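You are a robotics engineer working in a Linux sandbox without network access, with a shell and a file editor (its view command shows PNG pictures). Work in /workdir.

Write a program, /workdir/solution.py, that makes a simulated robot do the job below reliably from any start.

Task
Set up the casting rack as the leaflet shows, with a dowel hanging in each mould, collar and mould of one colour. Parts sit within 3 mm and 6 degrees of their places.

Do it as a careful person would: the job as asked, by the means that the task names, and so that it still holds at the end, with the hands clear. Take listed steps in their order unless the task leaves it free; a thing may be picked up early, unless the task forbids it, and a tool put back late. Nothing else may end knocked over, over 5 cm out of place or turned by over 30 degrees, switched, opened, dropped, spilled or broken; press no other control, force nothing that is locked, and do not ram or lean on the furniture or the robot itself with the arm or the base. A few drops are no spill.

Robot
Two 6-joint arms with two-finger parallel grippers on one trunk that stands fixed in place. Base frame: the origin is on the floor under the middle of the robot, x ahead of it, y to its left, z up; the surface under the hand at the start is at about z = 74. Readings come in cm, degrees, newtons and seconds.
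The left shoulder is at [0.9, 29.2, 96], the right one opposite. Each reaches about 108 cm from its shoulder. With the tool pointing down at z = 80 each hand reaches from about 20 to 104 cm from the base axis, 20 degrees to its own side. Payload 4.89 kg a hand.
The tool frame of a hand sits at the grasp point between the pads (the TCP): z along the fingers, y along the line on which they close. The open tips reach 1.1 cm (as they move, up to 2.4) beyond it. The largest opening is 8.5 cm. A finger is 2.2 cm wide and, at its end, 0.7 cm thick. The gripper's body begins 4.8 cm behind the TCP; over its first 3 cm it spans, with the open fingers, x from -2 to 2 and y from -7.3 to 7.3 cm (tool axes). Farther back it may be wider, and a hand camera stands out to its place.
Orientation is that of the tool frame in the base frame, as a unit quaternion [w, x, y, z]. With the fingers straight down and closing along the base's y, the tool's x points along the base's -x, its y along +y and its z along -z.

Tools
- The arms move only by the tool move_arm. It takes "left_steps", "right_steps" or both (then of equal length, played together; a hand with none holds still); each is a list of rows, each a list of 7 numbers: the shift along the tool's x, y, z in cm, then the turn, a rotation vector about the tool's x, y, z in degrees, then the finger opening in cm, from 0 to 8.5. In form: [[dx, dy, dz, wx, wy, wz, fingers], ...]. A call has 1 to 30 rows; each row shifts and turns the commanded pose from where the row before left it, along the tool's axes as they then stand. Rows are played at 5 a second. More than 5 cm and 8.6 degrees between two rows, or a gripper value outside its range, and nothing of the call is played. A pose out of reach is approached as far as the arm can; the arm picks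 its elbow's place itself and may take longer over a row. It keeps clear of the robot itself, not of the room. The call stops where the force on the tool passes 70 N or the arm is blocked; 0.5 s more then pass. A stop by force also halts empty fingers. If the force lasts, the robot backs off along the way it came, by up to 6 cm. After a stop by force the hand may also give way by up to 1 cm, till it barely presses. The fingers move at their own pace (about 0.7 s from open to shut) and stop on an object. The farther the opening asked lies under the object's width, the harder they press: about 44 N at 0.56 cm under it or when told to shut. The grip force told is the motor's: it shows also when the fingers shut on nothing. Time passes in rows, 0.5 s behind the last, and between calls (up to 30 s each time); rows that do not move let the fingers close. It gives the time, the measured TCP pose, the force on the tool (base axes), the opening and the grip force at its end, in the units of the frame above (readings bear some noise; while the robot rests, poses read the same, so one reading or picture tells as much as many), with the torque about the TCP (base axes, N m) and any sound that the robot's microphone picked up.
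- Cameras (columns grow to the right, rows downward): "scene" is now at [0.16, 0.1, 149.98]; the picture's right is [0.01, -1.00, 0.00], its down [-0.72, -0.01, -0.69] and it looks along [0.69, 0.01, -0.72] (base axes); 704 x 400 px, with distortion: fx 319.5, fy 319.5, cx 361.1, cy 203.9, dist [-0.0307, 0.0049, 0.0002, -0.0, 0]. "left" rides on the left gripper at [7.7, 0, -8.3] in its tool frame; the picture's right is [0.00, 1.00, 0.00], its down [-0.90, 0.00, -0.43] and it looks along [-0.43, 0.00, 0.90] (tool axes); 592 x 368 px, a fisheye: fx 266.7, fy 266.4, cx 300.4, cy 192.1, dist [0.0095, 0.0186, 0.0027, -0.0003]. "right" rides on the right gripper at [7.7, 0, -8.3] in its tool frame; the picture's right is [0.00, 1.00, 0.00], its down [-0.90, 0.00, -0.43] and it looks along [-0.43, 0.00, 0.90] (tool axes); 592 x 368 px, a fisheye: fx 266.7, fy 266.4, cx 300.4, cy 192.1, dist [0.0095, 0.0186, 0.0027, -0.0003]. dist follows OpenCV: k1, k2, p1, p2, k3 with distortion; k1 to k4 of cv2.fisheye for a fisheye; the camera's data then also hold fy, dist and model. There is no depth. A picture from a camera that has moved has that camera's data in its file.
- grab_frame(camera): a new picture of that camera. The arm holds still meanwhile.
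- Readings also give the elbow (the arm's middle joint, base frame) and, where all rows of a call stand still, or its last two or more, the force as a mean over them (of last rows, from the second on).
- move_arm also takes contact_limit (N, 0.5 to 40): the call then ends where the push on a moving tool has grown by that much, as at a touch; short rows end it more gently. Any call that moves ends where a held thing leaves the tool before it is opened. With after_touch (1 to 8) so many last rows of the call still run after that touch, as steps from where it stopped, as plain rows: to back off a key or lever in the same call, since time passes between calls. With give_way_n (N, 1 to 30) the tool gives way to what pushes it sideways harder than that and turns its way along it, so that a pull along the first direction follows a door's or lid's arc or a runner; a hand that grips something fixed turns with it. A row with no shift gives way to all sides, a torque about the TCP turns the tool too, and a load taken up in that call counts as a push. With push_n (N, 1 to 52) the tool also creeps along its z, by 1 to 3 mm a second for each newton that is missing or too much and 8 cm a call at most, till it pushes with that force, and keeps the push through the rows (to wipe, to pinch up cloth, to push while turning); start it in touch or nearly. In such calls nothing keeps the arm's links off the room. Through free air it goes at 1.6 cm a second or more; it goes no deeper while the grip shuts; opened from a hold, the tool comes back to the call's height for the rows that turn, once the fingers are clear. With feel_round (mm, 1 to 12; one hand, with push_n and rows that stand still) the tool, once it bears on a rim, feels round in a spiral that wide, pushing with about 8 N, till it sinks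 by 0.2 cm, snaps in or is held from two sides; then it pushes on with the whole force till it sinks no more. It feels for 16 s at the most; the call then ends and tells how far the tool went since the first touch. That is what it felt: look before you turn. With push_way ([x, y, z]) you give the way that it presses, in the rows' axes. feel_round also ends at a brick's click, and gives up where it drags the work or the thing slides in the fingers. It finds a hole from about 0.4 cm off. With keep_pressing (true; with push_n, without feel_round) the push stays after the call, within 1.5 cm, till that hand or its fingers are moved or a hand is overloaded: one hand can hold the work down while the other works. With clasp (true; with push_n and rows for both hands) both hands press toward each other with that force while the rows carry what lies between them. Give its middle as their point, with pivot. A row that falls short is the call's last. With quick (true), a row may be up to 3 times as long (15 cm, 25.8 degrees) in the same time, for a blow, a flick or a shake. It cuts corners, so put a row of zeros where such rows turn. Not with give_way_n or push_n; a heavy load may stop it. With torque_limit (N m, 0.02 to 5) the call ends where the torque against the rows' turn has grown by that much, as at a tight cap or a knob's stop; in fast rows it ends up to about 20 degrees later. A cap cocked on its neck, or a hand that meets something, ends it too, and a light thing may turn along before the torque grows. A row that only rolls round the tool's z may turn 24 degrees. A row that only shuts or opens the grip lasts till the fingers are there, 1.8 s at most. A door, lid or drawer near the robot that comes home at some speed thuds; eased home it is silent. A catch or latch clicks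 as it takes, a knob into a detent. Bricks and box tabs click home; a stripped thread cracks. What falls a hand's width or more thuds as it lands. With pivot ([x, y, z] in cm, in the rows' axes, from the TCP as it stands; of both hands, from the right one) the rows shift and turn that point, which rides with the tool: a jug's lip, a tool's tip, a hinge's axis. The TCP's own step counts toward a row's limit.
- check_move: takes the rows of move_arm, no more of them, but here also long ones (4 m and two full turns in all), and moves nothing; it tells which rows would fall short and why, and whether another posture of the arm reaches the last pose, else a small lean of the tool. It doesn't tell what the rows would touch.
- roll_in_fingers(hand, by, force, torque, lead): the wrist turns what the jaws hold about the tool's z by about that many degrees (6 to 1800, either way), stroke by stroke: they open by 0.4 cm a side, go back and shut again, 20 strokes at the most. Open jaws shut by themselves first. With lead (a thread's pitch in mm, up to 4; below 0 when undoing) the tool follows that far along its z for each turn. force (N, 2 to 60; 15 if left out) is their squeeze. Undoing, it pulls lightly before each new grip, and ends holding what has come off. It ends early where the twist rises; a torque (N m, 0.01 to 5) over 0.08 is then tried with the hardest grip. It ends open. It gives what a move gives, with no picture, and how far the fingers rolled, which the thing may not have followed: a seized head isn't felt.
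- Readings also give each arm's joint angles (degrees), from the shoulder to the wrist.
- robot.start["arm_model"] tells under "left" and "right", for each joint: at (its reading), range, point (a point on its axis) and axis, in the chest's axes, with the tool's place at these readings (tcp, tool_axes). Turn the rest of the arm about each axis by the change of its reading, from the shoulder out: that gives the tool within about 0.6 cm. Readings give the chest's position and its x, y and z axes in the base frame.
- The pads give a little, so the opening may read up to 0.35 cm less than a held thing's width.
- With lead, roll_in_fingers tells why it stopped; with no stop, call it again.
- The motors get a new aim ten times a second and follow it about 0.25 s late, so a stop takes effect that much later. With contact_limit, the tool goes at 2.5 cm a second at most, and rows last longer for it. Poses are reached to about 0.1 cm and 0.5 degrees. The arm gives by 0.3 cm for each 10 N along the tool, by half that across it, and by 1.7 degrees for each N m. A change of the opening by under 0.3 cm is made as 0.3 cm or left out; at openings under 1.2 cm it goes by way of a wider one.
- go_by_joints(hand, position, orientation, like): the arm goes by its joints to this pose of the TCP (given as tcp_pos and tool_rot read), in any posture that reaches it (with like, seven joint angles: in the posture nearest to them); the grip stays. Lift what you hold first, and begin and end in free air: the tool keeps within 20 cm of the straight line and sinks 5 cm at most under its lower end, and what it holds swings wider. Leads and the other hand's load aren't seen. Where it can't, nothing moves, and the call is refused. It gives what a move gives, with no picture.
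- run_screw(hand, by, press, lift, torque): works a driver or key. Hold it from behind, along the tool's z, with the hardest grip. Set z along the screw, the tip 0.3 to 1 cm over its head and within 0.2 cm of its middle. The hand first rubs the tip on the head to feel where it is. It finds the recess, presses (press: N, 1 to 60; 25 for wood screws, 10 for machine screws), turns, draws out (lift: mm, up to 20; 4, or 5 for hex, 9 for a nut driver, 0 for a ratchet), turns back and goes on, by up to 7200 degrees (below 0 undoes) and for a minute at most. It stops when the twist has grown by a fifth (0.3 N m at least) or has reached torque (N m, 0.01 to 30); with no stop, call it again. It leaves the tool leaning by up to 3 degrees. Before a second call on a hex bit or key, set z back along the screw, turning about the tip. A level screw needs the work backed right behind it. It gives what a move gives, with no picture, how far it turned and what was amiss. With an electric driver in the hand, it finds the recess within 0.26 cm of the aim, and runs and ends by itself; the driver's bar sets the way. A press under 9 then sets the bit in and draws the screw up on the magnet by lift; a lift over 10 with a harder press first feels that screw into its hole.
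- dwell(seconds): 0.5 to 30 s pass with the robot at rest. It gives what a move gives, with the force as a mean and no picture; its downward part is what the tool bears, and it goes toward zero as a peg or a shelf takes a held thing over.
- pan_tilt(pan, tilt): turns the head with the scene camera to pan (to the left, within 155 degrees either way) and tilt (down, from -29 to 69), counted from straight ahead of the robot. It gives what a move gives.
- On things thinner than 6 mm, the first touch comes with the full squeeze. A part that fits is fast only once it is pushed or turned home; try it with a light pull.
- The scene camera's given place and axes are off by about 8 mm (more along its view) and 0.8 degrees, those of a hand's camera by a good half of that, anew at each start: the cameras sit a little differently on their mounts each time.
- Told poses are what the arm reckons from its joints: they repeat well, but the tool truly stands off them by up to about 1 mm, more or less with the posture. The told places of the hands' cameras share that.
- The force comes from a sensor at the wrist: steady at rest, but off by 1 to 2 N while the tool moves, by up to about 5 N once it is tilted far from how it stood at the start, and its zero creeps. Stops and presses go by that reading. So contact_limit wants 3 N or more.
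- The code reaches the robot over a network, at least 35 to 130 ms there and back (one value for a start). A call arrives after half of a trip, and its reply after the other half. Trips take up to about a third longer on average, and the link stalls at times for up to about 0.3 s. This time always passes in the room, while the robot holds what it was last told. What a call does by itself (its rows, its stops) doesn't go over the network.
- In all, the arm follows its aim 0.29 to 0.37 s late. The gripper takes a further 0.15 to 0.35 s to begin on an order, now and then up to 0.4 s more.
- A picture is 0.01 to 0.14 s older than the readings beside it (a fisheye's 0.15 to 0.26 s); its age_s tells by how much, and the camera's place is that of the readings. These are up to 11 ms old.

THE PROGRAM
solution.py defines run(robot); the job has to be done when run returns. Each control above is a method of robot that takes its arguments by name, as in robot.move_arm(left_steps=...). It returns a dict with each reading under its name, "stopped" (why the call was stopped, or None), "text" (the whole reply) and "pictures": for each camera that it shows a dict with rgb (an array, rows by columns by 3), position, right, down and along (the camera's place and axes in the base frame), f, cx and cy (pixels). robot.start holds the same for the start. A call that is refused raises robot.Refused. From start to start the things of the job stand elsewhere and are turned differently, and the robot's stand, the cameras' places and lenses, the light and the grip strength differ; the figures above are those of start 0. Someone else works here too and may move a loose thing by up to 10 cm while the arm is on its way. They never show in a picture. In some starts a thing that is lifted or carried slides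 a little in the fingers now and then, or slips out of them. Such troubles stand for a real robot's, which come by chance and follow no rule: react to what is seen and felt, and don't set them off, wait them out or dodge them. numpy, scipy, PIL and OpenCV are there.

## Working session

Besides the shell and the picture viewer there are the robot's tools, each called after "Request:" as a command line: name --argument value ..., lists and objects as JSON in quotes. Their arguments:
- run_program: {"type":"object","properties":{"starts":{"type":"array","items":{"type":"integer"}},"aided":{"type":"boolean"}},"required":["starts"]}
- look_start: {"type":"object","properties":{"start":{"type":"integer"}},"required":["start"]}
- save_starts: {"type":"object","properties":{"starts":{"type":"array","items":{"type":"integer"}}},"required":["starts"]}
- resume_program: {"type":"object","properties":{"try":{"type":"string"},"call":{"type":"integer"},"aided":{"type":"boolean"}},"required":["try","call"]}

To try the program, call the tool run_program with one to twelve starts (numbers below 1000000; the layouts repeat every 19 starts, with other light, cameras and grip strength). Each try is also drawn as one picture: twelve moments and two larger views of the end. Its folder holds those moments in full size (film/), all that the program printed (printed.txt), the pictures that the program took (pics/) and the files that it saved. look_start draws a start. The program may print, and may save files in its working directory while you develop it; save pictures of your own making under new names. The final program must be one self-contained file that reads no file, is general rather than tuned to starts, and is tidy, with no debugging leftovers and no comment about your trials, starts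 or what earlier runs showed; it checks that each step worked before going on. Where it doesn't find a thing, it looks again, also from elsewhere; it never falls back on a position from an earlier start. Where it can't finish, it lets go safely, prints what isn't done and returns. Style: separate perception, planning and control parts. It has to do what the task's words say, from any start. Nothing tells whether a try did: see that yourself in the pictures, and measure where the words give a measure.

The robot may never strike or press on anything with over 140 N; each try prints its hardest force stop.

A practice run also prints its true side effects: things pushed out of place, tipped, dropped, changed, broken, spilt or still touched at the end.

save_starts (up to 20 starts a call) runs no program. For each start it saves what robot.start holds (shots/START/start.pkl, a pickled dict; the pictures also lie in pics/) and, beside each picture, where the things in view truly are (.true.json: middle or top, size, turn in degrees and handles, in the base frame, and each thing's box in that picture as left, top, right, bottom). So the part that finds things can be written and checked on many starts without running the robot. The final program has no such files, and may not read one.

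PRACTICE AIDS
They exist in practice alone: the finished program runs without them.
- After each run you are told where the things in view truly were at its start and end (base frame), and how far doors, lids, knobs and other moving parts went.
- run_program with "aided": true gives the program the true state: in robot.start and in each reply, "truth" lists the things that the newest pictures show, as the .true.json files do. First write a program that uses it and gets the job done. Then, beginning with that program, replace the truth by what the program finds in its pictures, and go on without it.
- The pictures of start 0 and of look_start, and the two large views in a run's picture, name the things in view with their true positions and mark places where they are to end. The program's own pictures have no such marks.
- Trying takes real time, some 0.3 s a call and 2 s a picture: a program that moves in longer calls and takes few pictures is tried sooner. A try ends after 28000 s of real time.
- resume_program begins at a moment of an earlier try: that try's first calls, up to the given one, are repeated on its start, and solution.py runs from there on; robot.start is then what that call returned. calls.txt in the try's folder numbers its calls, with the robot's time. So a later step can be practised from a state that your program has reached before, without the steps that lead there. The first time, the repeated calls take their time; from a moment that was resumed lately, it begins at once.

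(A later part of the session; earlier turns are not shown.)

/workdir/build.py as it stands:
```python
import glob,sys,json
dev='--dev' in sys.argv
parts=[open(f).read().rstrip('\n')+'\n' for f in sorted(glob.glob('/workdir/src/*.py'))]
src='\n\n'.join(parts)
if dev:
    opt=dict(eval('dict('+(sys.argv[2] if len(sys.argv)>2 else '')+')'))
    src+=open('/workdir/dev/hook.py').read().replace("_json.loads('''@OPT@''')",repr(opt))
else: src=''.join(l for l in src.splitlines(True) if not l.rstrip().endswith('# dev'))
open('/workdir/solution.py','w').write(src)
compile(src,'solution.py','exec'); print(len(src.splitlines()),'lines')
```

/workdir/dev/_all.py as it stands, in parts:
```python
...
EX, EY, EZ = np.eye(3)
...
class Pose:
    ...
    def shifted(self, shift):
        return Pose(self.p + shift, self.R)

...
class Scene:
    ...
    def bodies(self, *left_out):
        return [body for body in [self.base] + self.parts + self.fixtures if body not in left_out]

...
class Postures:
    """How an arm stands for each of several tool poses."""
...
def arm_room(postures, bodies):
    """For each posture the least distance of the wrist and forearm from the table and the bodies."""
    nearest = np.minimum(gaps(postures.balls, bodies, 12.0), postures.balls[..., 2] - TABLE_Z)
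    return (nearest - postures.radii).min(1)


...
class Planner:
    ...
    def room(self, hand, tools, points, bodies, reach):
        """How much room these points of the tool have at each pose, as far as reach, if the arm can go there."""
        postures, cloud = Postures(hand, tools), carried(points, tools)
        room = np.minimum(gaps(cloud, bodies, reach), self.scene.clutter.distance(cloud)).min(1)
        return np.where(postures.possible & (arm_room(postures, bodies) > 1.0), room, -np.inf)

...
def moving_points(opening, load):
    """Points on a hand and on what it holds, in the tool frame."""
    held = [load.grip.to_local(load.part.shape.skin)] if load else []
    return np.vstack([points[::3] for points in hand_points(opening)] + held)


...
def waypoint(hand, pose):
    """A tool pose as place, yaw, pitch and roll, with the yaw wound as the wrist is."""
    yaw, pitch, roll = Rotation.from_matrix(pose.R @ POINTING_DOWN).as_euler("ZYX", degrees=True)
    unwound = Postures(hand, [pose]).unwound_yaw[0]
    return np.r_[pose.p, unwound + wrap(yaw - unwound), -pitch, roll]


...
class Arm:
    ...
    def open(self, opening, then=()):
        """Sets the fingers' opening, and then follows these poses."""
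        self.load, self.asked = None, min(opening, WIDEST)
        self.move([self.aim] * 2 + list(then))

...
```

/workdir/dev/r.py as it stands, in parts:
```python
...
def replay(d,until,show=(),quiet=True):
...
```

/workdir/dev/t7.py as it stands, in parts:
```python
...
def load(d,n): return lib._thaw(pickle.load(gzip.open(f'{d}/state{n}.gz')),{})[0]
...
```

Request:
run_program --starts '[32]'

```text
start 32: the program ran to its end; ended at 725 s after 236 calls; force stops 0; side effects: none; picture: runs/026_start32/film.png
truly, at the start (base frame, cm): casting rack base middle [70.9, 6.3, 75.1], turned -88.0 degrees; round spirit level middle [84.7, -33.6, 74.9], turned 67.0 degrees; mould jacket middle [59.4, 25.1, 75.7], turned -35.0 degrees; silicone mould middle [54.4, -16.6, 76.4], turned 109.0 degrees; collared dowel middle [73.2, -31.0, 80.4], turned 76.0 degrees; mould jacket middle [85.5, 36.5, 75.7], turned 98.0 degrees; silicone mould middle [54.5, -34.5, 76.4], turned 21.0 degrees; collared dowel middle [72.4, -34.9, 80.4], turned 76.0 degrees; mould jacket middle [66.0, 46.2, 75.7], turned 27.0 degrees; silicone mould middle [88.2, -26.2, 76.4], turned -121.0 degrees; collared dowel middle [75.3, -22.7, 80.4], turned 76.0 degrees; mould jacket middle [56.3, 39.7, 75.7], turned -98.0 degrees; silicone mould middle [64.8, -21.9, 76.4], turned 81.0 degrees; collared dowel middle [74.0, -26.7, 80.4], turned 76.0 degrees; rack upright middle [58.9, 32.7, 80.0], turned 142.0 degrees; rack upright middle [90.9, 30.8, 80.0], turned -72.0 degrees
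truly, at the end (base frame, cm): casting rack base middle [70.9, 6.3, 75.1], turned -88.0 degrees; round spirit level middle [71.6, -11.7, 76.5], turned 82.0 degrees; mould jacket middle [70.6, 12.1, 77.0], turned -35.0 degrees; silicone mould middle [70.3, 18.8, 77.7], turned 137.0 degrees; collared dowel middle [70.4, 18.9, 83.0], turned 66.0 degrees; mould jacket middle [70.4, 18.8, 77.0], turned 83.0 degrees; silicone mould middle [70.6, 12.1, 77.7], turned 66.0 degrees; collared dowel middle [70.7, 12.1, 83.0], turned 106.0 degrees; mould jacket middle [71.2, -1.5, 77.0], turned -18.0 degrees; silicone mould middle [71.0, 5.2, 77.7], turned -91.0 degrees; collared dowel middle [71.0, 5.2, 83.0], turned 92.0 degrees; mould jacket middle [70.9, 5.2, 77.0], turned -127.0 degrees; silicone mould middle [71.3, -1.5, 77.7], turned 96.0 degrees; collared dowel middle [71.3, -1.5, 83.0], turned 92.0 degrees; rack upright middle [71.5, -7.0, 80.7], turned 92.0 degrees; rack upright middle [70.1, 24.3, 80.7], turned -87.0 degrees
[205]    rack [0.01 0.01 0.  ] -0.0 e0.98 p0.98 n163
[205]    support [0.01 0.02 0.  ] e0.98 p0.99 n170
[205]    verify [ 0.09 -0.1   0.  ] e0.90 p0.85 n56
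[205] pink dowel False right 0.1 1.78 [ 76. -23.  86.  45.  -1.   1.] 0.0
[207]    seen [-0.04 -0.03  0.  ] e0.89 p0.74 n70
[209]    seen [-0.04 -0.    0.  ] e0.91 p0.85 n70
[210]    grip 1.78 1.8 [-0.3 -0.2  0.6]
[213]    band -1.0 0.28
[213]    scores [0.95 0.92 0.89 0.81]
[213]    band -0.1 0.28
[213]    held [ 0.11  0.13  0.    0.54 -0.78 -0.  ] e0.88 p0.85 n70
[213]    rack [-0.03 -0.01  0.  ] -0.06 e0.97 p0.97 n198
[213]    support [-0.02  0.01  0.  ] e0.82 p0.98 n134
[213]    error [0.17 0.14 0.09]
[215]    lowered 0 0 -0.03 [-0.2 -0.2  1.2]
[217]    rack [ 0.02 -0.02  0.  ] 0.03 e0.96 p0.97 n131
[217]    support [ 0.02 -0.02  0.  ] e0.95 p0.97 n91
[217]    verify [ 0.08 -0.1   0.  ] e0.89 p0.74 n58
[217] teal dowel False right 0.0 1.78 [ 74. -27.  86.  -0.   2.  -0.] 0.0
[219]    seen [ 0.24 -0.07  0.  ] e0.88 p0.85 n71
[221]    seen [-0.12  0.03  0.  ] e0.86 p0.85 n70
[223]    grip 1.78 1.76 [0.2 0.  0.3]
[226]    band -1.9 0.22
[226]    scores [0.92 0.87 0.85 0.82]
[226]    band 1.1 0.21
[226]    held [ 0.33  0.01 -0.   -0.09 -1.61 -0.  ] e0.85 p0.85 n70
[226]    rack [-0.01 -0.01  0.  ] 0.03 e0.97 p0.98 n188
[226]    support [0.01 0.   0.  ] e0.97 p0.99 n170
[226]    error [0.23 0.02 0.05]
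[228]    lowered 0 0 -0.03 [-0.4 -0.2  0.9]
[230]    rack [-0.01  0.02  0.  ] -0.0 e0.97 p0.98 n186
[230]    support [-0.    0.01  0.  ] e0.96 p0.98 n147
[230]    verify [ 0.03 -0.   -0.  ] e0.93 p0.74 n58
[235]    inspect upright [ 0.75  0.96 82.  ] [0.02 0.   0.  ] 0.0
[235]    inspect upright [ 0.87  0.99 81.  ] [-0.01  0.04  0.  ] 0.0
[235]    inspect yellow mould [  0.89   0.93 169.  ] [-0.01  0.12  0.  ] 0.0
[235]    inspect pink mould [  0.87   0.99 170.  ] [0.03 0.03 0.  ] 0.0
[235]    inspect teal mould [  0.85   0.83 169.  ] [0.06 0.04 0.  ] 0.0
[235]    inspect purple dowel [  0.91   0.98 131.  ] [0.07 0.1  0.  ] 0.3
[235]    inspect yellow dowel [  0.89   0.98 130.  ] [0.09 0.13 0.  ] 0.2
[235]    inspect pink dowel [  0.93   0.98 115.  ] [ 0.1   0.07 -0.  ] 0.1
[235]    inspect teal dowel [  0.86   0.98 130.  ] [0.11 0.09 0.  ] 0.6
[235]    inspect spirit level [ 0.79  0.98 91.  ] [ 0.08 -0.1   0.  ] 0.0
[235]    inspect bar [  0.95   0.99 314.  ] [ 0.08 -0.01  0.  ] 0.0
[235]    inspect purple mould [  0.87   0.99 169.  ] [0.01 0.02 0.  ] 0.0
The rack is set up.
real time 907 cpu 56 calls 236
```

```bash
cd /workdir; bash dev/q.sh runs/026_start32 | cut -c1-330
```

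```text
== runs/026_start32
[26] survey [70.87 6.31 74] -87.44 ['purple', 'yellow', 'pink', 'teal'] []
[26] spirit level right 0.1 2.8 [85 -34 77 30 -0 0] L-0.03
[37] jacket left 0.0 4.95 [66 46 78 15 -0 0] L0.11
[48] jacket left 0.1 4.95 [56 40 78 -30 -0 0] L0.06
[60] jacket right 0.1 4.95 [59 25 78 60 -0 0] L0.01
[73] jacket left 0.3 4.95 [85 37 78 -30 10 0] L0.1
[84] purple mould left 0.1 4.8 [54 -17 80 -75 -0 0] STOP90 left stopped in row 12 (left hand): the held thing left the tool; the
Looking again: the purple mould slipped out of the fingers.
[99] find [('purple mould', array([60.5, -10.3, 76.4]), 0)] []
[99] purple mould left 0.2 4.8 [60 -10 80 15 -0 0] L0.11
[111] yellow mould right 0.1 4.8 [55 -34 80 0 -0 0] L-0.05
[123] pink mould right 0.0 4.8 [88 -26 80 15 -0 0] held131 [-0.05 0.06 -0.45 0.43 0.08 -0.] e0.89  L0.07
[134] teal mould right 0.0 4.8 [65 -22 80 30 -0 0] L0.04
[146] upright left 0.3 3.6 [59 33 83 -38 -0 0] L0.11
[157] upright left 2.8 3.6 [91 32 84 -73 30 -0] held165 [0.2 -0.08 0. -0.38 -0.03 0.06] e0.90 L1.28 L0.02@9.0,9.0
[169] bar left 1.3 3.0 [49 12 77 -88 -0 -2] L0.18
[180] purple dowel right 1.5 1.78 [73 -31 86 75 11 -1] held189 [0.05 0.26 0. 1.38 -0.55 -0.] e0.82 L-0.05
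[193] yellow dowel right 0.2 1.78 [72 -35 87 -0 9 0] held201 [0.21 -0.01 0. -0.27 -1.62 -0.] e0.90 L0.1
[205] pink dowel right 0.1 1.78 [76 -23 86 45 -1 1] L-0.03
[217] teal dowel right 0.0 1.78 [74 -27 86 -0 2 -0] held226 [0.33 0.01 -0. -0.09 -1.61 -0.] e0.85 L-0.03
The rack is set up.

real time 907 cpu 56 calls 236
```

```bash
cd /workdir; python3 build.py --dev "state='/workdir/st/27_state123.gz',drop=[('upright',0.5,1.0,25),('upright',None),('upright',0.9)],seats=2"; ls st
```

```text
2409 lines
27_state101.gz
27_state111.gz
27_state123.gz
27_state135.gz
27_state145.gz
27_state155.gz
27_state168.gz
27_state180.gz
27_state191.gz
27_state26.gz
27_state36.gz
27_state47.gz
27_state59.gz
27_state69.gz
27_state80.gz
27_state91.gz
30_state140.gz
30_state165.gz
30_state177.gz
```

Request:
resume_program --try "013_start27" --call 123

```text
start 27: the program ran to its end; ended at 1083 s after 301 calls; force stops 0; side effects: none; picture: runs/027_start27/film.png
truly, at the start (base frame, cm): casting rack base middle [75.3, -0.2, 75.1], turned -87.0 degrees; round spirit level middle [85.2, -4.2, 74.9], turned -143.0 degrees; mould jacket middle [61.2, 24.8, 75.7], turned 79.0 degrees; silicone mould middle [72.4, -27.8, 76.4], turned 169.0 degrees; collared dowel middle [86.6, -33.6, 80.4], turned 90.0 degrees; mould jacket middle [63.8, 36.4, 75.7], turned -178.0 degrees; silicone mould middle [70.2, -39.8, 76.4], turned 167.0 degrees; collared dowel middle [86.8, -37.6, 80.4], turned 90.0 degrees; mould jacket middle [73.4, 25.4, 75.7], turned 105.0 degrees; silicone mould middle [60.5, -38.0, 76.4], turned -111.0 degrees; collared dowel middle [86.7, -25.0, 80.4], turned 90.0 degrees; mould jacket middle [70.9, 41.3, 75.7], turned -169.0 degrees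; silicone mould middle [98.3, -39.1, 76.4], turned -150.0 degrees; collared dowel middle [86.4, -29.2, 80.4], turned 90.0 degrees; rack upright middle [100.6, 34.2, 80.0], turned 157.0 degrees; rack upright middle [85.9, 22.5, 80.0], turned 3.0 degrees
truly, at the end (base frame, cm): casting rack base middle [75.3, -0.2, 75.1], turned -87.0 degrees; round spirit level middle [76.4, -18.2, 76.5], turned -158.0 degrees; mould jacket middle [75.4, -1.4, 77.0], turned 64.0 degrees; silicone mould middle [74.6, 12.1, 77.7], turned -161.0 degrees; collared dowel middle [86.6, -33.6, 80.4], turned 90.0 degrees; mould jacket middle [75.8, -8.2, 77.0], turned 150.0 degrees; silicone mould middle [75.1, 5.5, 77.7], turned -148.0 degrees; collared dowel middle [86.8, -37.6, 80.4], turned 90.0 degrees; mould jacket middle [74.6, 12.2, 77.0], turned 90.0 degrees; silicone mould middle [75.5, -1.4, 77.7], turned -81.0 degrees; collared dowel middle [86.7, -25.0, 80.4], turned 90.0 degrees; mould jacket middle [75.0, 5.4, 77.0], turned 161.0 degrees; silicone mould middle [75.9, -8.2, 77.7], turned -135.0 degrees; collared dowel middle [86.4, -29.2, 80.4], turned 90.0 degrees; rack upright middle [76.1, -13.6, 80.7], turned 93.0 degrees; rack upright middle [74.3, 17.8, 80.7], turned -86.0 degrees
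 seen [-0.05 -0.    0.  ] e0.80 p0.98 n88
[257]    seen [-0.02 -0.04  0.  ] e0.92 p0.94 n85
[259]    grip 3.6 3.6 [-0.3 -0.5  1.2]
[262]    scores [0.62 0.7  0.91 0.91]
[262]    held [-1.16 -0.    0.    0.02  7.91 -0.26] e0.91 p0.98 n74
[262]    rack [ 0.01 -0.05  0.  ] 0.04 e0.96 p0.99 n180
[262]    error [0.12 1.18 0.22]
[264]    scores [0.98 0.94 0.91 0.85]
[264]    held [-0.01 -0.   -0.   -0.07  0.07  0.11] e0.91 p0.98 n74
[264]    rack [-0.02  0.06  0.  ] 0.03 e0.96 p0.99 n175
[264]    error [0.05 0.03 0.09]
[265]    lowered 0 0 2.03 [ 0.8 -2.   1.3]
[266]    lowered -0.15 0 2.02 [ 0.7 -2.1  1. ]
[267]    lowered 0.15 0 2.05 [ 0.7 -1.5  0.4]
[268]    lowered 0 0.15 2.02 [ 0.9 -1.6  1.2]
[269]    lowered 0 -0.15 2.01 [ 0.1 -2.1  0.5]
[271]    scores [0.99 0.95 0.92 0.88]
[271]    held [-0.01 -0.   -0.   -0.    0.04  0.06] e0.92 p0.98 n74
[271]    rack [ 0.02 -0.03  0.  ] -0.0 e0.94 p0.99 n174
[271]    error [0.09 0.03 0.03]
[272]    lowered 0 0 2.0 [ 0.3 -1.8  1.4]
[273]    lowered -0.14 0.14 2.01 [ 0.6 -2.   0.8]
[274]    lowered -0.14 -0.14 1.99 [ 0.7 -1.9  0.8]
[275]    lowered 0.14 0.14 1.99 [ 1.  -1.6  0.3]
[276]    lowered 0.14 -0.14 2.0 [ 0.7 -1.6  0.3]
[277]    lowered -0.3 0 1.99 [ 0.7 -2.5  1. ]
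[278]    lowered 0.3 0 2.0 [ 0.4 -0.8  0.6]
[280]    scores [1.   0.96 0.93 0.93]
[280]    held [-0.01  0.   -0.    0.04  0.09  0.04] e0.93 p0.98 n74
[280]    rack [0.01 0.02 0.  ] -0.03 e0.97 p0.99 n175
[280]    error [0.12 0.39 0.05]
[281]    lowered 0 0 2.01 [ 0.9 -2.3  1.2]
[282]    lowered 0 0.3 2.02 [ 1.1 -2.   0.4]
[283]    lowered 0 -0.3 1.99 [ 0.3 -2.2  0.8]
[284]    lowered -0.45 0 2.0 [ 0.9 -2.2  1.1]
[285]    lowered 0.45 0 2.04 [ 1.  -2.4  0.1]
Looking again: the upright didn't go in.
Looking again: there is no clear way.
Looking again: there is no clear way.
Looking again: there is no clear way.
Looking again: there is no clear way.
Looking again: there is no clear way.
Looking again: there is no clear way.
Looking again: there is no clear way.
Looking again: there is no clear way.
Looking again: there is no clear way.
Looking again: there is no clear way.
Looking again: there is no clear way.
Looking again: there is no clear way.
Stopped: too many attempts failed.
While withdrawing: there is no clear way.
While withdrawing: there is no clear way.
While withdrawing: there is no clear way.
While withdrawing: there is no clear way.
Not done: upright, bar, purple dowel, yellow dowel, pink dowel, teal dowel.
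real time 1150 cpu 130 calls 301
```

```bash
cd /workdir; cat runs/027_start27/printed.txt | cut -c1-200 | head -150
```

```text
[2] upright False left 1.4 3.6 [85. 22. 84.  3. 20.  0.] 0.0
[4]    seen [0.   0.07 0.  ] e0.94 p0.98 n87
[6]    seen [ 0.1  -0.01  0.  ] e0.90 p0.98 n88
[7]    grip 3.6 3.6 [ 0.4 -0.5  0.2]
[9] DROP upright 0.5 [86.2  6.9 82.6]
Looking again: the upright slipped out of the fingers.
[18]    merit upright 1.23
[18]   find [('upright', array([83.6, 15.3, 75.7]), 81)] []
[18] upright False left 2.9 3.6 [100.  34.  84. -15.  20.   0.] 0.0
[20]    seen [-0.13  0.03  0.  ] e0.83 p0.98 n90
[22]    seen [ 0.   -0.02  0.  ] e0.97 p0.98 n87
[23]    grip 3.6 3.6 [ 0.5 -0.9  0.4]
[27]    scores [0.91 0.9  0.89 0.89]
[27]    held [-0.03 -0.05 -0.   -0.49  0.09 -0.01] e0.80 p0.98 n65
[27]    rack [ 0.06 -0.12  0.  ] -0.06 e0.96 p0.97 n78
[27]    error [0.28 0.18 0.15]
[28]    lowered 0 0 0.02 [-0.1 -2.9  0.4]
[30]    rack [-0.02 -0.01  0.  ] 0.02 e0.96 p0.97 n80
[30]    verify [0.01 0.01 0.  ] e0.86 p0.98 n70
[30] upright [74. 31. 75.] left 0.7 3.6 [ 84.  15.  77. -19.   1.   0.] 0.0
[32]    seen [0.03 0.   0.  ] e0.86 p0.98 n71
[34]    seen [-0.01  0.02  0.  ] e0.89 p0.98 n79
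[35]    grip 3.6 3.6 [-0.4  0.   0.4]
[36] DROP upright 0.9 [68.7 30.7 78.4]
Looking again: the upright slipped out of the fingers.
[45]    merit upright 1.34
[45]   find [('upright', array([70.1, 31. , 74.9]), 90)] []
[45] upright [62. 37. 75.] left 0.3 3.6 [70. 31. 77. -1. -0.  0.] 0.0
[47]    seen [ 0.04 -0.02  0.  ] e0.75 p0.98 n88
[49]    seen [-0.12  0.    0.  ] e0.79 p0.98 n84
[51]    grip 3.6 3.6 [-0.3 -0.3  0.2]
[53]    scores [0.87 0.85 0.78 0.81]
[53]    held [-0.    0.01  0.03  0.02  0.11 -0.03] e0.79 p0.98 n75
[53]    error [0.06 0.04 0.05]
[54]    lowered 0 0 0.03 [-0.5 -0.6  1.4]
[56]    verify [0.02 0.03 0.  ] e0.73 p0.98 n86
Looking again: the upright had to be set down on the way.
[57] upright False left 5.2 3.6 [ 68.  31.  77. -45. -40.   0.] 0.34
[59]    seen [ 0.   -0.04  0.  ] e0.82 p0.98 n66
[61]    seen [ 0.04 -0.02  0.  ] e0.83 p0.98 n64
[63]    grip 3.6 3.6 [0.2 0.2 1.7]
[65]    scores [0.77 0.91 0.86 0.89]
[65]    held [-0.69 -0.01 -0.   -0.13  3.46 -0.02] e0.82 p0.98 n54
[65]    rack [-0.04  0.03  0.  ] 0.01 e0.96 p0.96 n107
[65]    error [0.07 0.63 0.15]
[66]    lowered 0 0 2.07 [ 0.6 -2.3  0.5]
[67]    lowered -0.15 0 2.07 [-0.1 -1.   0.8]
[68]    lowered 0.15 0 2.08 [ 0.6 -2.3  1.2]
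[69]    lowered 0 0.15 2.08 [-0.4 -1.6  0.5]
[70]    lowered 0 -0.15 2.07 [ 0.8 -1.4  0.6]
[72]    scores [0.8  0.89 0.86 0.86]
[72]    held [ 0.2   0.01 -0.12  0.06 -0.45 -0.04] e0.86 p0.98 n54
[72]    rack [ 0.03 -0.05  0.  ] -0.01 e0.94 p0.96 n114
[72]    error [0.18 0.2  0.16]
[73]    lowered 0 0 1.96 [-0.3 -1.7  0.8]
[74]    lowered -0.14 0.14 1.95 [-0.7 -1.5  1. ]
[75]    lowered -0.14 -0.14 1.97 [ 0.  -1.5  1.1]
[76]    lowered 0.14 0.14 1.94 [-0.2 -1.8  0.7]
[77]    lowered 0.14 -0.14 1.95 [ 0.9 -1.3  0.8]
[78]    lowered -0.3 0 1.94 [-0.3 -0.8  0.4]
[79]    lowered 0.3 0 1.93 [ 0.  -2.3  1.1]
[81]    scores [0.95 0.91 0.89 0.88]
[81]    held [ 0.   -0.    0.   -0.04 -0.01 -0.03] e0.89 p0.98 n54
[81]    rack [0.   0.04 0.  ] -0.02 e0.94 p0.96 n114
[81]    error [0.06 0.29 0.03]
[82]    lowered 0 0 1.94 [ 0.1 -1.5  0.8]
[83]    lowered 0 0.3 1.92 [-0.3 -2.1  0.5]
[84]    lowered 0 -0.3 1.94 [ 0.6 -1.7  1.1]
[85]    lowered -0.45 0 1.93 [-0.3 -1.   1. ]
[86]    lowered 0.45 0 1.92 [ 0.3 -3.5  0.3]
Looking again: the upright didn't go in.
[89]    scores [0.64 0.58 0.66 0.84]
[89]    held [ 2.450e+00  1.000e-02  6.800e-01  2.100e-01 -1.771e+01  1.600e-01] e0.84 p0.98 n52
[89]    error [2.59 0.11 0.94]
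[91]    scores [0.94 0.9  0.87 0.87]
[91]    held [ 0.02 -0.    0.   -0.09 -0.04 -0.01] e0.87 p0.98 n52
[91]    error [0.08 0.08 0.03]
[92]    lowered 0 0 1.96 [ 0.6 -1.3 -0.4]
[94]    scores [0.91 0.86 0.83 0.83]
[94]    held [-0.02  0.   -0.    0.03 -0.03 -0.04] e0.85 p0.98 n52
[94]    error [0.04 0.02 0.09]
[95]    lowered 0 0 1.93 [ 0.7 -1.3 -0.1]
[97]    scores [0.92 0.88 0.85 0.85]
[97]    held [-0.05 -0.01  0.   -0.06  0.02 -0.  ] e0.86 p0.98 n52
[97]    error [0.1  0.01 0.03]
[98]    lowered 0 0 1.91 [ 0.5 -1.3 -0.5]
Looking again: the upright didn't go in.
[101]    scores [0.92 0.88 0.85 0.85]
[101]    held [ 0.    0.    0.   -0.   -0.   -0.04] e0.85 p0.98 n52
[101]    error [0.05 0.01 0.06]
[102]    lowered 0 0 1.93 [ 0.5 -1.1 -0.5]
[104]    scores [0.91 0.87 0.84 0.84]
[104]    held [-0.02  0.    0.    0.    0.01 -0.02] e0.86 p0.98 n52
[104]    error [0.02 0.01 0.07]
[105]    lowered 0 0 1.94 [ 0.9 -0.9 -0.3]
[107]    scores [0.91 0.86 0.83 0.83]
[107]    held [-0.04  0.    0.    0.09  0.06 -0.03] e0.81 p0.98 n52
[107]    error [0.09 0.02 0.03]
[108]    lowered 0 0 1.93 [ 0.6 -1.  -0.9]
Looking again: the upright didn't go in.
[111]    scores [0.9  0.85 0.82 0.82]
[111]    held [-0.03  0.    0.   -0.01  0.06 -0.02] e0.66 p0.98 n53
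[111]    error [0.11 0.02 0.06]
[112]    lowered 0 0 1.92 [ 0.8 -1.3 -0.6]
[114]    scores [0.93 0.9  0.85 0.86]
[114]    held [-0.04 -0.   -0.   -0.04  0.08 -0.05] e0.64 p0.98 n54
[114]    error [0.1  0.04 0.08]
[115]    lowered 0 0 1.91 [ 0.6 -1.4 -1.1]
[117]    scores [0.91 0.86 0.83 0.83]
[117]    held [-0.04 -0.   -0.    0.04  0.09 -0.01] e0.64 p0.98 n54
[117]    error [0.09 0.04 0.02]
[118]    lowered 0 0 1.92 [ 0.7 -1.1 -0.8]
Looking again: the upright didn't go in.
[128]    merit upright 1.33
[128]   find [('upright', array([71.4, 29.4, 74.9]), 90)] []
[128] upright [60. 25. 75.] left 0.4 3.6 [ 71.  29.  77. -11.  -0.   0.] 0.0
[130]    seen [0.06 0.04 0.  ] e0.71 p0.98 n89
[132]    seen [-0.07  0.01  0.  ] e0.84 p0.98 n84
[134]    grip 3.6 3.6 [-0.2 -0.2  0.4]
[136]    scores [0.98 0.85 0.89 0.91]
[136]    held [ 0.    0.04  0.03  0.43 -0.45  0.02] e0.65 p0.98 n75
[136]    error [0.1  0.08 0.16]
[137]    lowered 0 0 0.1 [ 0.  -0.3  0.2]
[139]    verify [0.02 0.08 0.  ] e0.84 p0.98 n86
Looking again: the upright had to be set down on the way.
[140] upright False left 5.5 3.6 [ 66.  31.  77.  45. -50.   0.] 0.36
[142]    seen [-0.   -0.05  0.  ] e0.82 p0.98 n66
[144]    seen [-0.02  0.02  0.  ] e0.81 p0.98 n64
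[146]    grip 3.6 3.6 [-0.3 -0.5  2. ]
[149]    scores [0.76 0.87 0.84 0.87]
[149]    held [-0.72  0.01 -0.    0.14  5.01 -0.17] e0.88 p0.98 n52
[149]    rack [-0.06  0.02  0.  ] -0.05 e0.95 p0.96 n107
[149]    error [0.01 0.75 0.15]
[150]    lowered 0 0 3.59 [ 0.3 -1.6  0.4]
[152]    scores [0.95 0.93 0.9  0.89]
[152]    held [-0.09 -0.01 -0.01 -0.04  0.03 -0.01] e0.92 p0.98 n54
[152]    rack [ 0.04 -0.02  0.  ] 0.04 e0.94 p0.96 n106
[152]    error [0.03 0.84 0.52]
[154]    scores [0.92 0.87 0.85 0.84]
[154]    held [-0.   -0.    0.   -0.06  0.01 -0.01] e0.82 p0.98 n54
[154]    rack [-0.01  0.04  0.  ] 0.05 e0.94 p0.96 n119
[154]    error [0.08 0.07 0.09]
[155]    lowered 0 0 1.96 [ 0.4 -1.7  0.7]
[156]    lowered -0.14 0.14 1.96 [-0.5 -1.6  0.7]
[157]    lowered -0.14 -0.14 1.95 [ 0.5 -1.5  1. ]
[158]    lowered 0.14 0.14 1.96 [ 0.  -2.   0.4]
[159]    lowered 0.14 -0.14 1.96 [ 0.4 -1.8  0.3]
[160]    lowered -0.3 0 1.96 [ 0.  -1.   0.7]
[161]    lowered 0.3 0 1.98 [ 0.5 -1.7  0.3]
[163]    scores [0.96 0.92 0.89 0.89]
```

View /workdir/runs/027_start27/film.png

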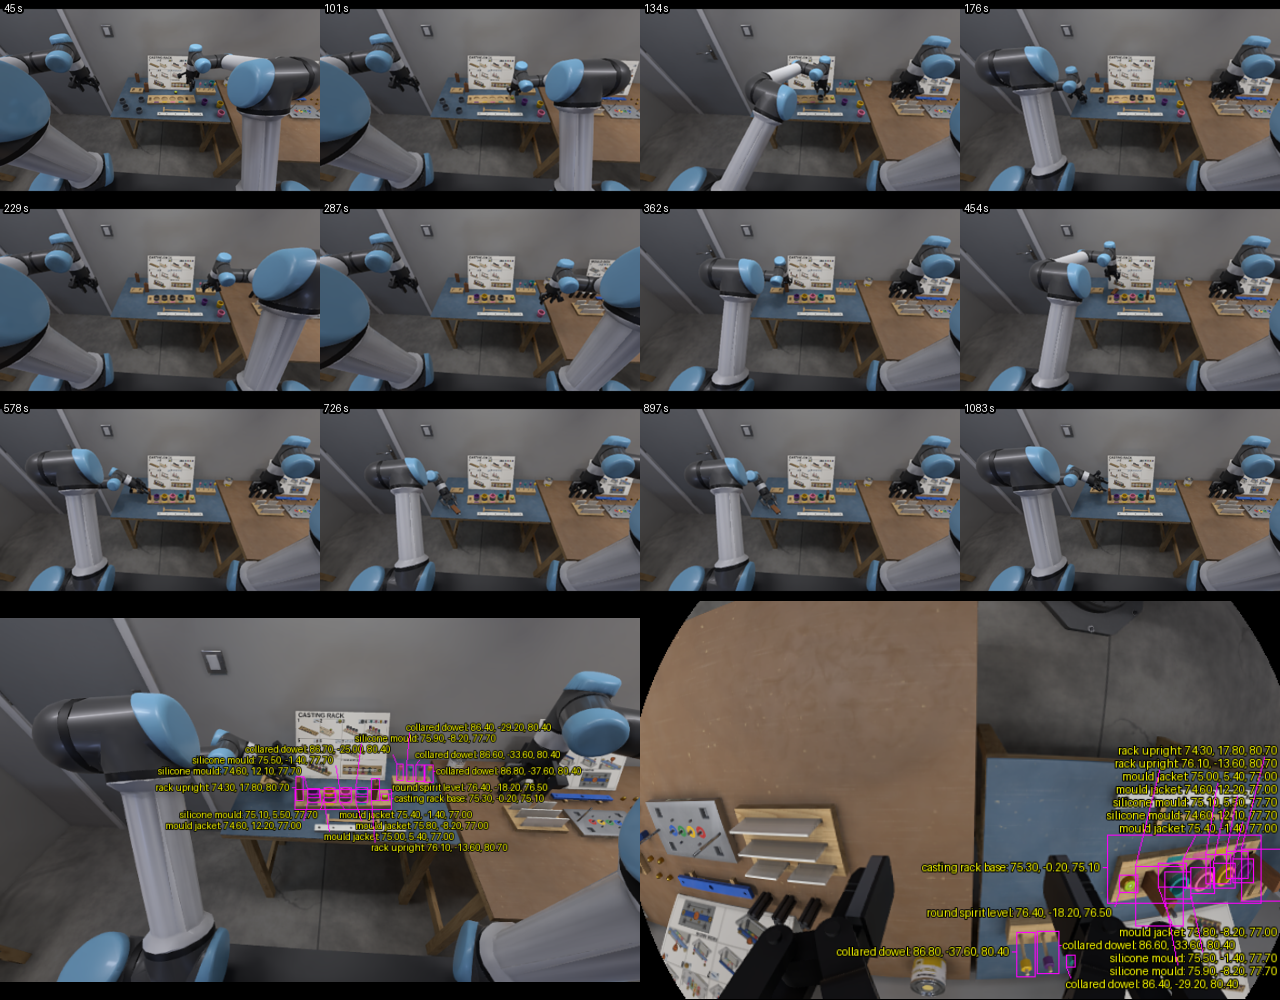

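```bash
cd /workdir; cat dev/pics.py; rm -f v/a.png; python3 dev/pics.py runs/027_start27 14 16 18 32 47 59 65 262
```

```text
import cv2,sys,numpy as np
d=sys.argv[1]; ims=[cv2.imread(f'{d}/c{n}.png')[::-1,::-1] for n in sys.argv[2:]]
c=min(3,len(ims))
while len(ims)%c: ims.append(ims[0]*0)
cv2.imwrite('/workdir/v/a.png',np.vstack([np.hstack(ims[i:i+c]) for i in range(0,len(ims),c)]))
```

View /workdir/v/a.png

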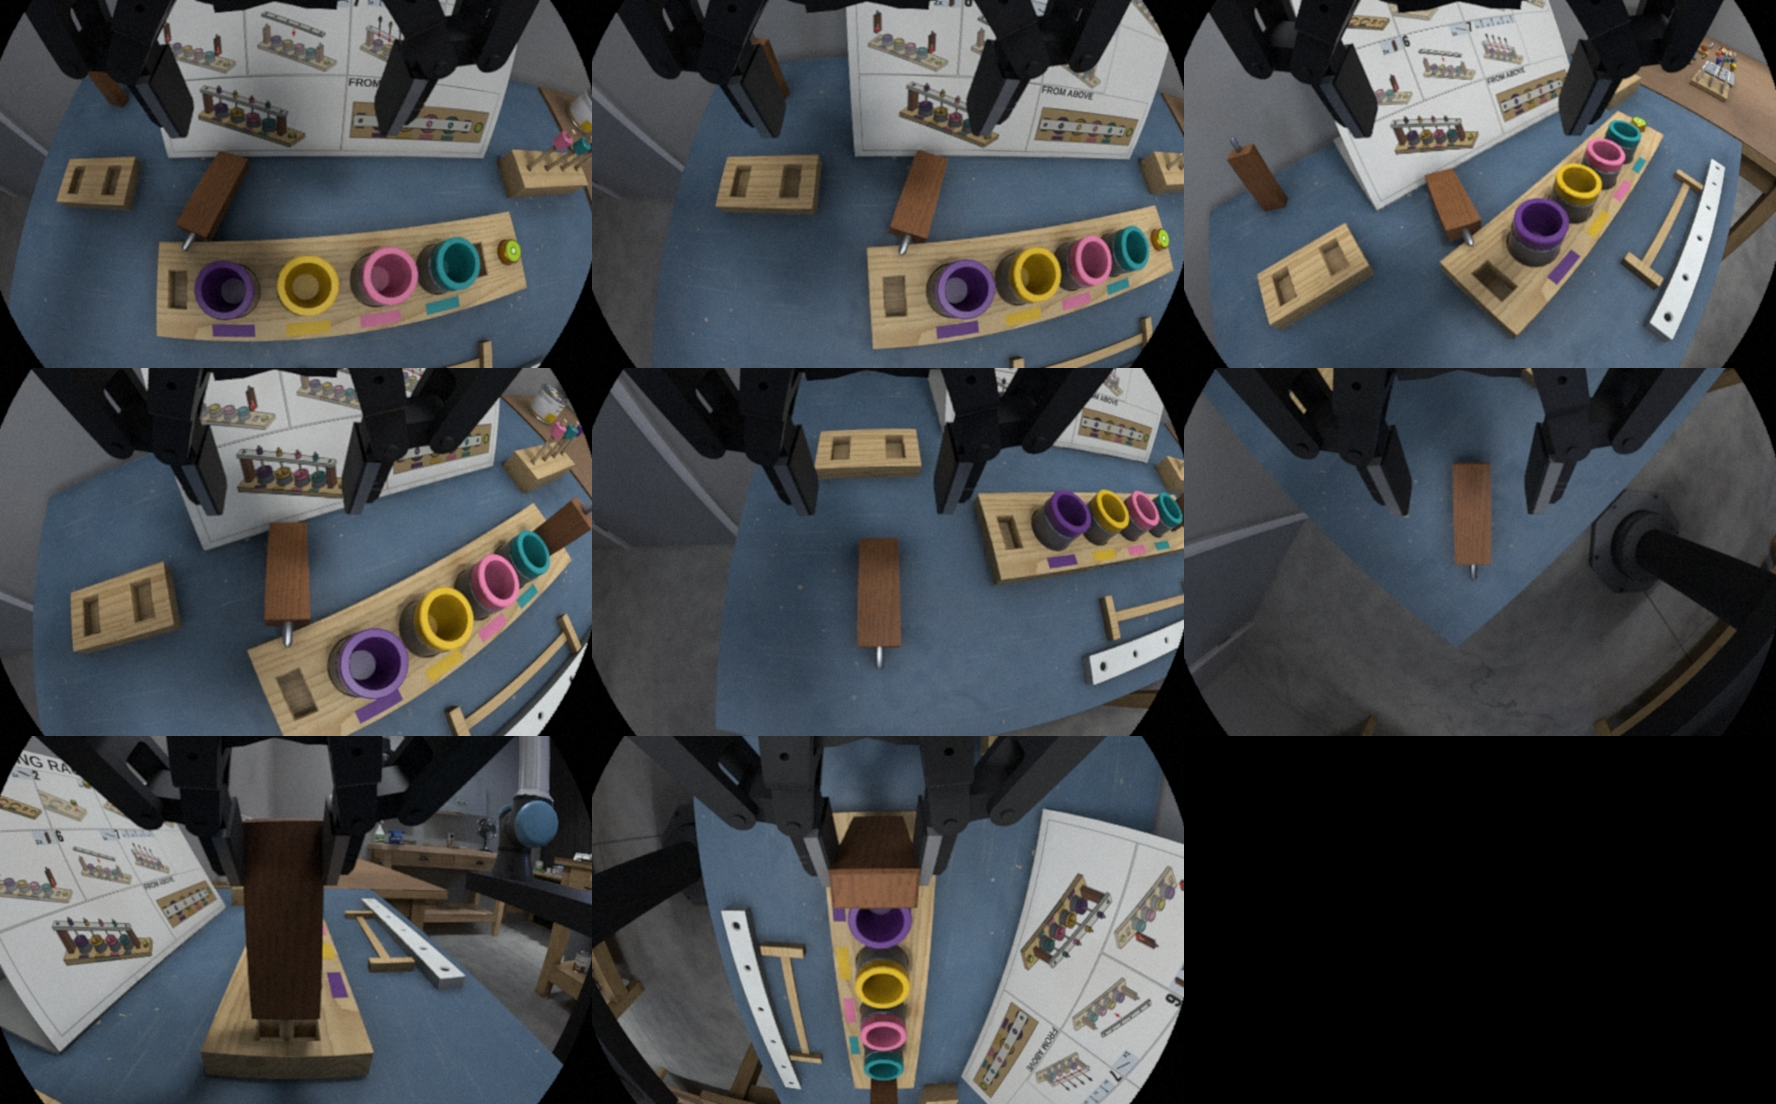

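```bash
cd /workdir; sed -n '150,260p' runs/027_start27/printed.txt | grep -v "lowered\|scores\|rack\|error" | cut -c1-150; python3 - <<'E'
import pickle,numpy as np
s,c=pickle.load(open('runs/027_start27/calls.pkl','rb'))
for i in range(283,len(c)):
    n,kw,r=c[i]; print(i+1,n,{k:(len(v) if isinstance(v,list) else v) for k,v in kw.items()},r.get('left_tcp_pos'),r.get('left_grip_width'),r.get('stopped'))
E
cat > dev/t25.py <<'E'
from r import *
import traceback
job,views,seen=replay('runs/027_start27',400,[1])
a=job.arms['left']; print(waypoint('left',a.aim).round(1),a.load,a.opening, a.asked)
pl=job.planner; pts=moving_points(a.opening,a.load); bodies=job.scene.bodies(a.load and a.load.part)
for h in range(0,20,2):
    T=a.aim.shifted(h*EZ); P=Postures('left',[T]); print(h,pl.room('left',[T],pts,bodies,3),P.possible,P.slack,P.roll,arm_room(P,bodies))
E
SRC=/workdir/src python3 dev/t25.py
```

```text
[163]    held [ 0.01 -0.    0.   -0.02 -0.   -0.05] e0.89 p0.98 n54
Looking again: the upright didn't go in.
[172]    held [ 0.    0.01 -0.1   0.09  0.67  0.06] e0.64 p0.98 n54
[175]    verify [0.22 0.15 0.  ] e0.75 p0.98 n64
[176] upright False left 6.4 3.6 [  66.   31.   77. -135.   40.    0.] 0.34
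[179]    seen [-0.03  0.    0.  ] e0.76 p0.98 n88
[181]    seen [-0.   -0.03  0.  ] e0.91 p0.98 n85
[182]    grip 3.6 3.6 [-0.8 -0.5  1.3]
[185]    held [-0.02 -0.03  0.   -0.17  0.12  0.02] e0.92 p0.98 n73
[192]    held [-0.   -0.02 -0.   -0.1   0.   -0.03] e0.92 p0.98 n73
[201]    held [ 0.01  0.02 -0.    0.14 -0.06 -0.04] e0.90 p0.98 n73
Looking again: the upright didn't go in.
[210]    held [-0.01  0.01 -0.1   0.11  0.21  0.09] e0.85 p0.98 n73
[213]    verify [-0.  0.  0.] e0.86 p0.98 n86
[214] upright False left 6.6 3.6 [ 66.  31.  77.  45. -50.   0.] 0.36
[217]    seen [ 0.   -0.04  0.  ] e0.78 p0.98 n66
[219]    seen [0.03 0.07 0.  ] e0.85 p0.98 n64
[220]    grip 3.6 3.6 [-0.2 -0.6  1.6]
[223]    held [-0.12  0.05 -0.    0.21  0.09 -0.02] e0.79 p0.98 n49
[230]    held [ 0.14 -0.01 -0.17 -0.06 -0.5  -0.01] e0.83 p0.98 n45
[239]    held [ 0.   -0.01 -0.   -0.06 -0.01  0.02] e0.81 p0.98 n41
Looking again: the upright didn't go in.
[248]    held [ 0.    0.   -0.01 -0.04 -0.05  0.07] e0.84 p0.98 n52
[251]    verify [0.16 0.18 0.  ] e0.78 p0.98 n64
[252] upright False left 8.3 3.6 [  66.   31.   77. -136.   40.    0.] 0.34
[255]    seen [-0.05 -0.    0.  ] e0.80 p0.98 n88
[257]    seen [-0.02 -0.04  0.  ] e0.92 p0.94 n85
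[259]    grip 3.6 3.6 [-0.3 -0.5  1.2]
[262]    held [-1.16 -0.    0.    0.02  7.91 -0.26] e0.91 p0.98 n74
[264]    held [-0.01 -0.   -0.   -0.07  0.07  0.11] e0.91 p0.98 n74
284 move_arm {'left_steps': 18, 'contact_limit': 5.0} [74.13, 20.02, 85.54] 3.6 stopped in row 6 (left hand): the force on the tool changed by as much as was asked; the commanded pose now lies on the row's line, as far along as the tool got
285 move_arm {'left_steps': 18, 'contact_limit': 5.0} [74.14, 19.65, 85.58] 3.6 stopped in row 3 (left hand): the force on the tool changed by as much as was asked; the commanded pose now lies on the row's line, as far along as the tool got
286 move_arm {'left_steps': 3} [74.14, 19.65, 88.03] 3.6 None
287 move_arm {'left_steps': 23, 'contact_limit': 5.0} [74.2, 19.65, 85.55] 3.6 stopped in row 12 (left hand): the force on the tool changed by as much as was asked; the commanded pose now lies on the row's line, as far along as the tool got
288 move_arm {'left_steps': 2} [74.2, 19.65, 85.55] 4.51 None
289 move_arm {'left_steps': 7} [74.17, 19.64, 90.04] 5.52 None
290 move_arm {'left_steps': 3} [74.17, 19.64, 90.02] 6.53 None
291 move_arm {'left_steps': 2} [74.17, 19.64, 90.02] 7.52 None
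292 move_arm {'left_steps': 2} [74.17, 19.64, 90.02] 8.51 None
293 move_arm {'left_steps': 2} [74.17, 19.64, 90.02] 8.51 None
294 move_arm {'left_steps': 2} [74.17, 19.64, 90.02] 8.51 None
295 move_arm {'left_steps': 2} [74.17, 19.64, 90.02] 8.51 None
296 move_arm {'left_steps': 2} [74.17, 19.64, 90.02] 8.51 None
297 move_arm {'left_steps': 2} [74.17, 19.64, 90.02] 8.51 None
298 move_arm {'left_steps': 2} [74.17, 19.64, 90.02] 8.51 None
299 move_arm {'left_steps': 2} [74.17, 19.64, 90.02] 8.51 None
300 move_arm {'left_steps': 2} [74.17, 19.64, 90.02] 8.51 None
301 move_arm {'left_steps': 2} [74.17, 19.64, 90.02] 8.51 None
Looking again: the left arm was stopped on its way.
Looking again: the left arm was stopped on its way.
Looking again: the left arm was stopped on its way.
Looking again: the upright slipped out of the fingers.
Looking again: the left arm was stopped on its way.
Looking again: the left arm was stopped on its way.
Looking again: the left arm was stopped on its way.
Looking again: the upright slipped out of the fingers.
Looking again: the upright had to be set down on the way.
Looking again: the upright didn't go in.
Looking again: the upright didn't go in.
Looking again: the upright didn't go in.
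Looking again: the upright didn't go in.
Looking again: the upright had to be set down on the way.
Looking again: the upright didn't go in.
Looking again: the upright didn't go in.
Looking again: the upright didn't go in.
Looking again: the upright didn't go in.
Looking again: there is no clear way.
Looking again: there is no clear way.
Looking again: there is no clear way.
Looking again: there is no clear way.
Looking again: there is no clear way.
Looking again: there is no clear way.
end 291 GiveUp('too many attempts failed')
[ 74.2  19.6  90.   93.6 -58.1  -0.2] None 7.52 7.53
0 [-inf] [False] [25.43090603] [-78.40211138] [5.7]
2 [-inf] [False] [25.09479124] [-78.40211138] [5.7]
4 [-inf] [False] [24.69045359] [-78.40211138] [5.7]
6 [-inf] [False] [24.21933278] [-78.40211138] [5.7]
8 [-inf] [False] [23.68305569] [-78.40211138] [5.7]
10 [-inf] [False] [23.08341063] [-78.40211138] [5.7]
12 [-inf] [False] [22.42232063] [-78.40211138] [5.7]
14 [-inf] [False] [21.70181674] [-78.40211138] [5.7]
16 [-inf] [False] [20.924012] [-78.40211138] [5.7]
18 [-inf] [False] [20.09107662] [-78.40211138] [5.7]
```

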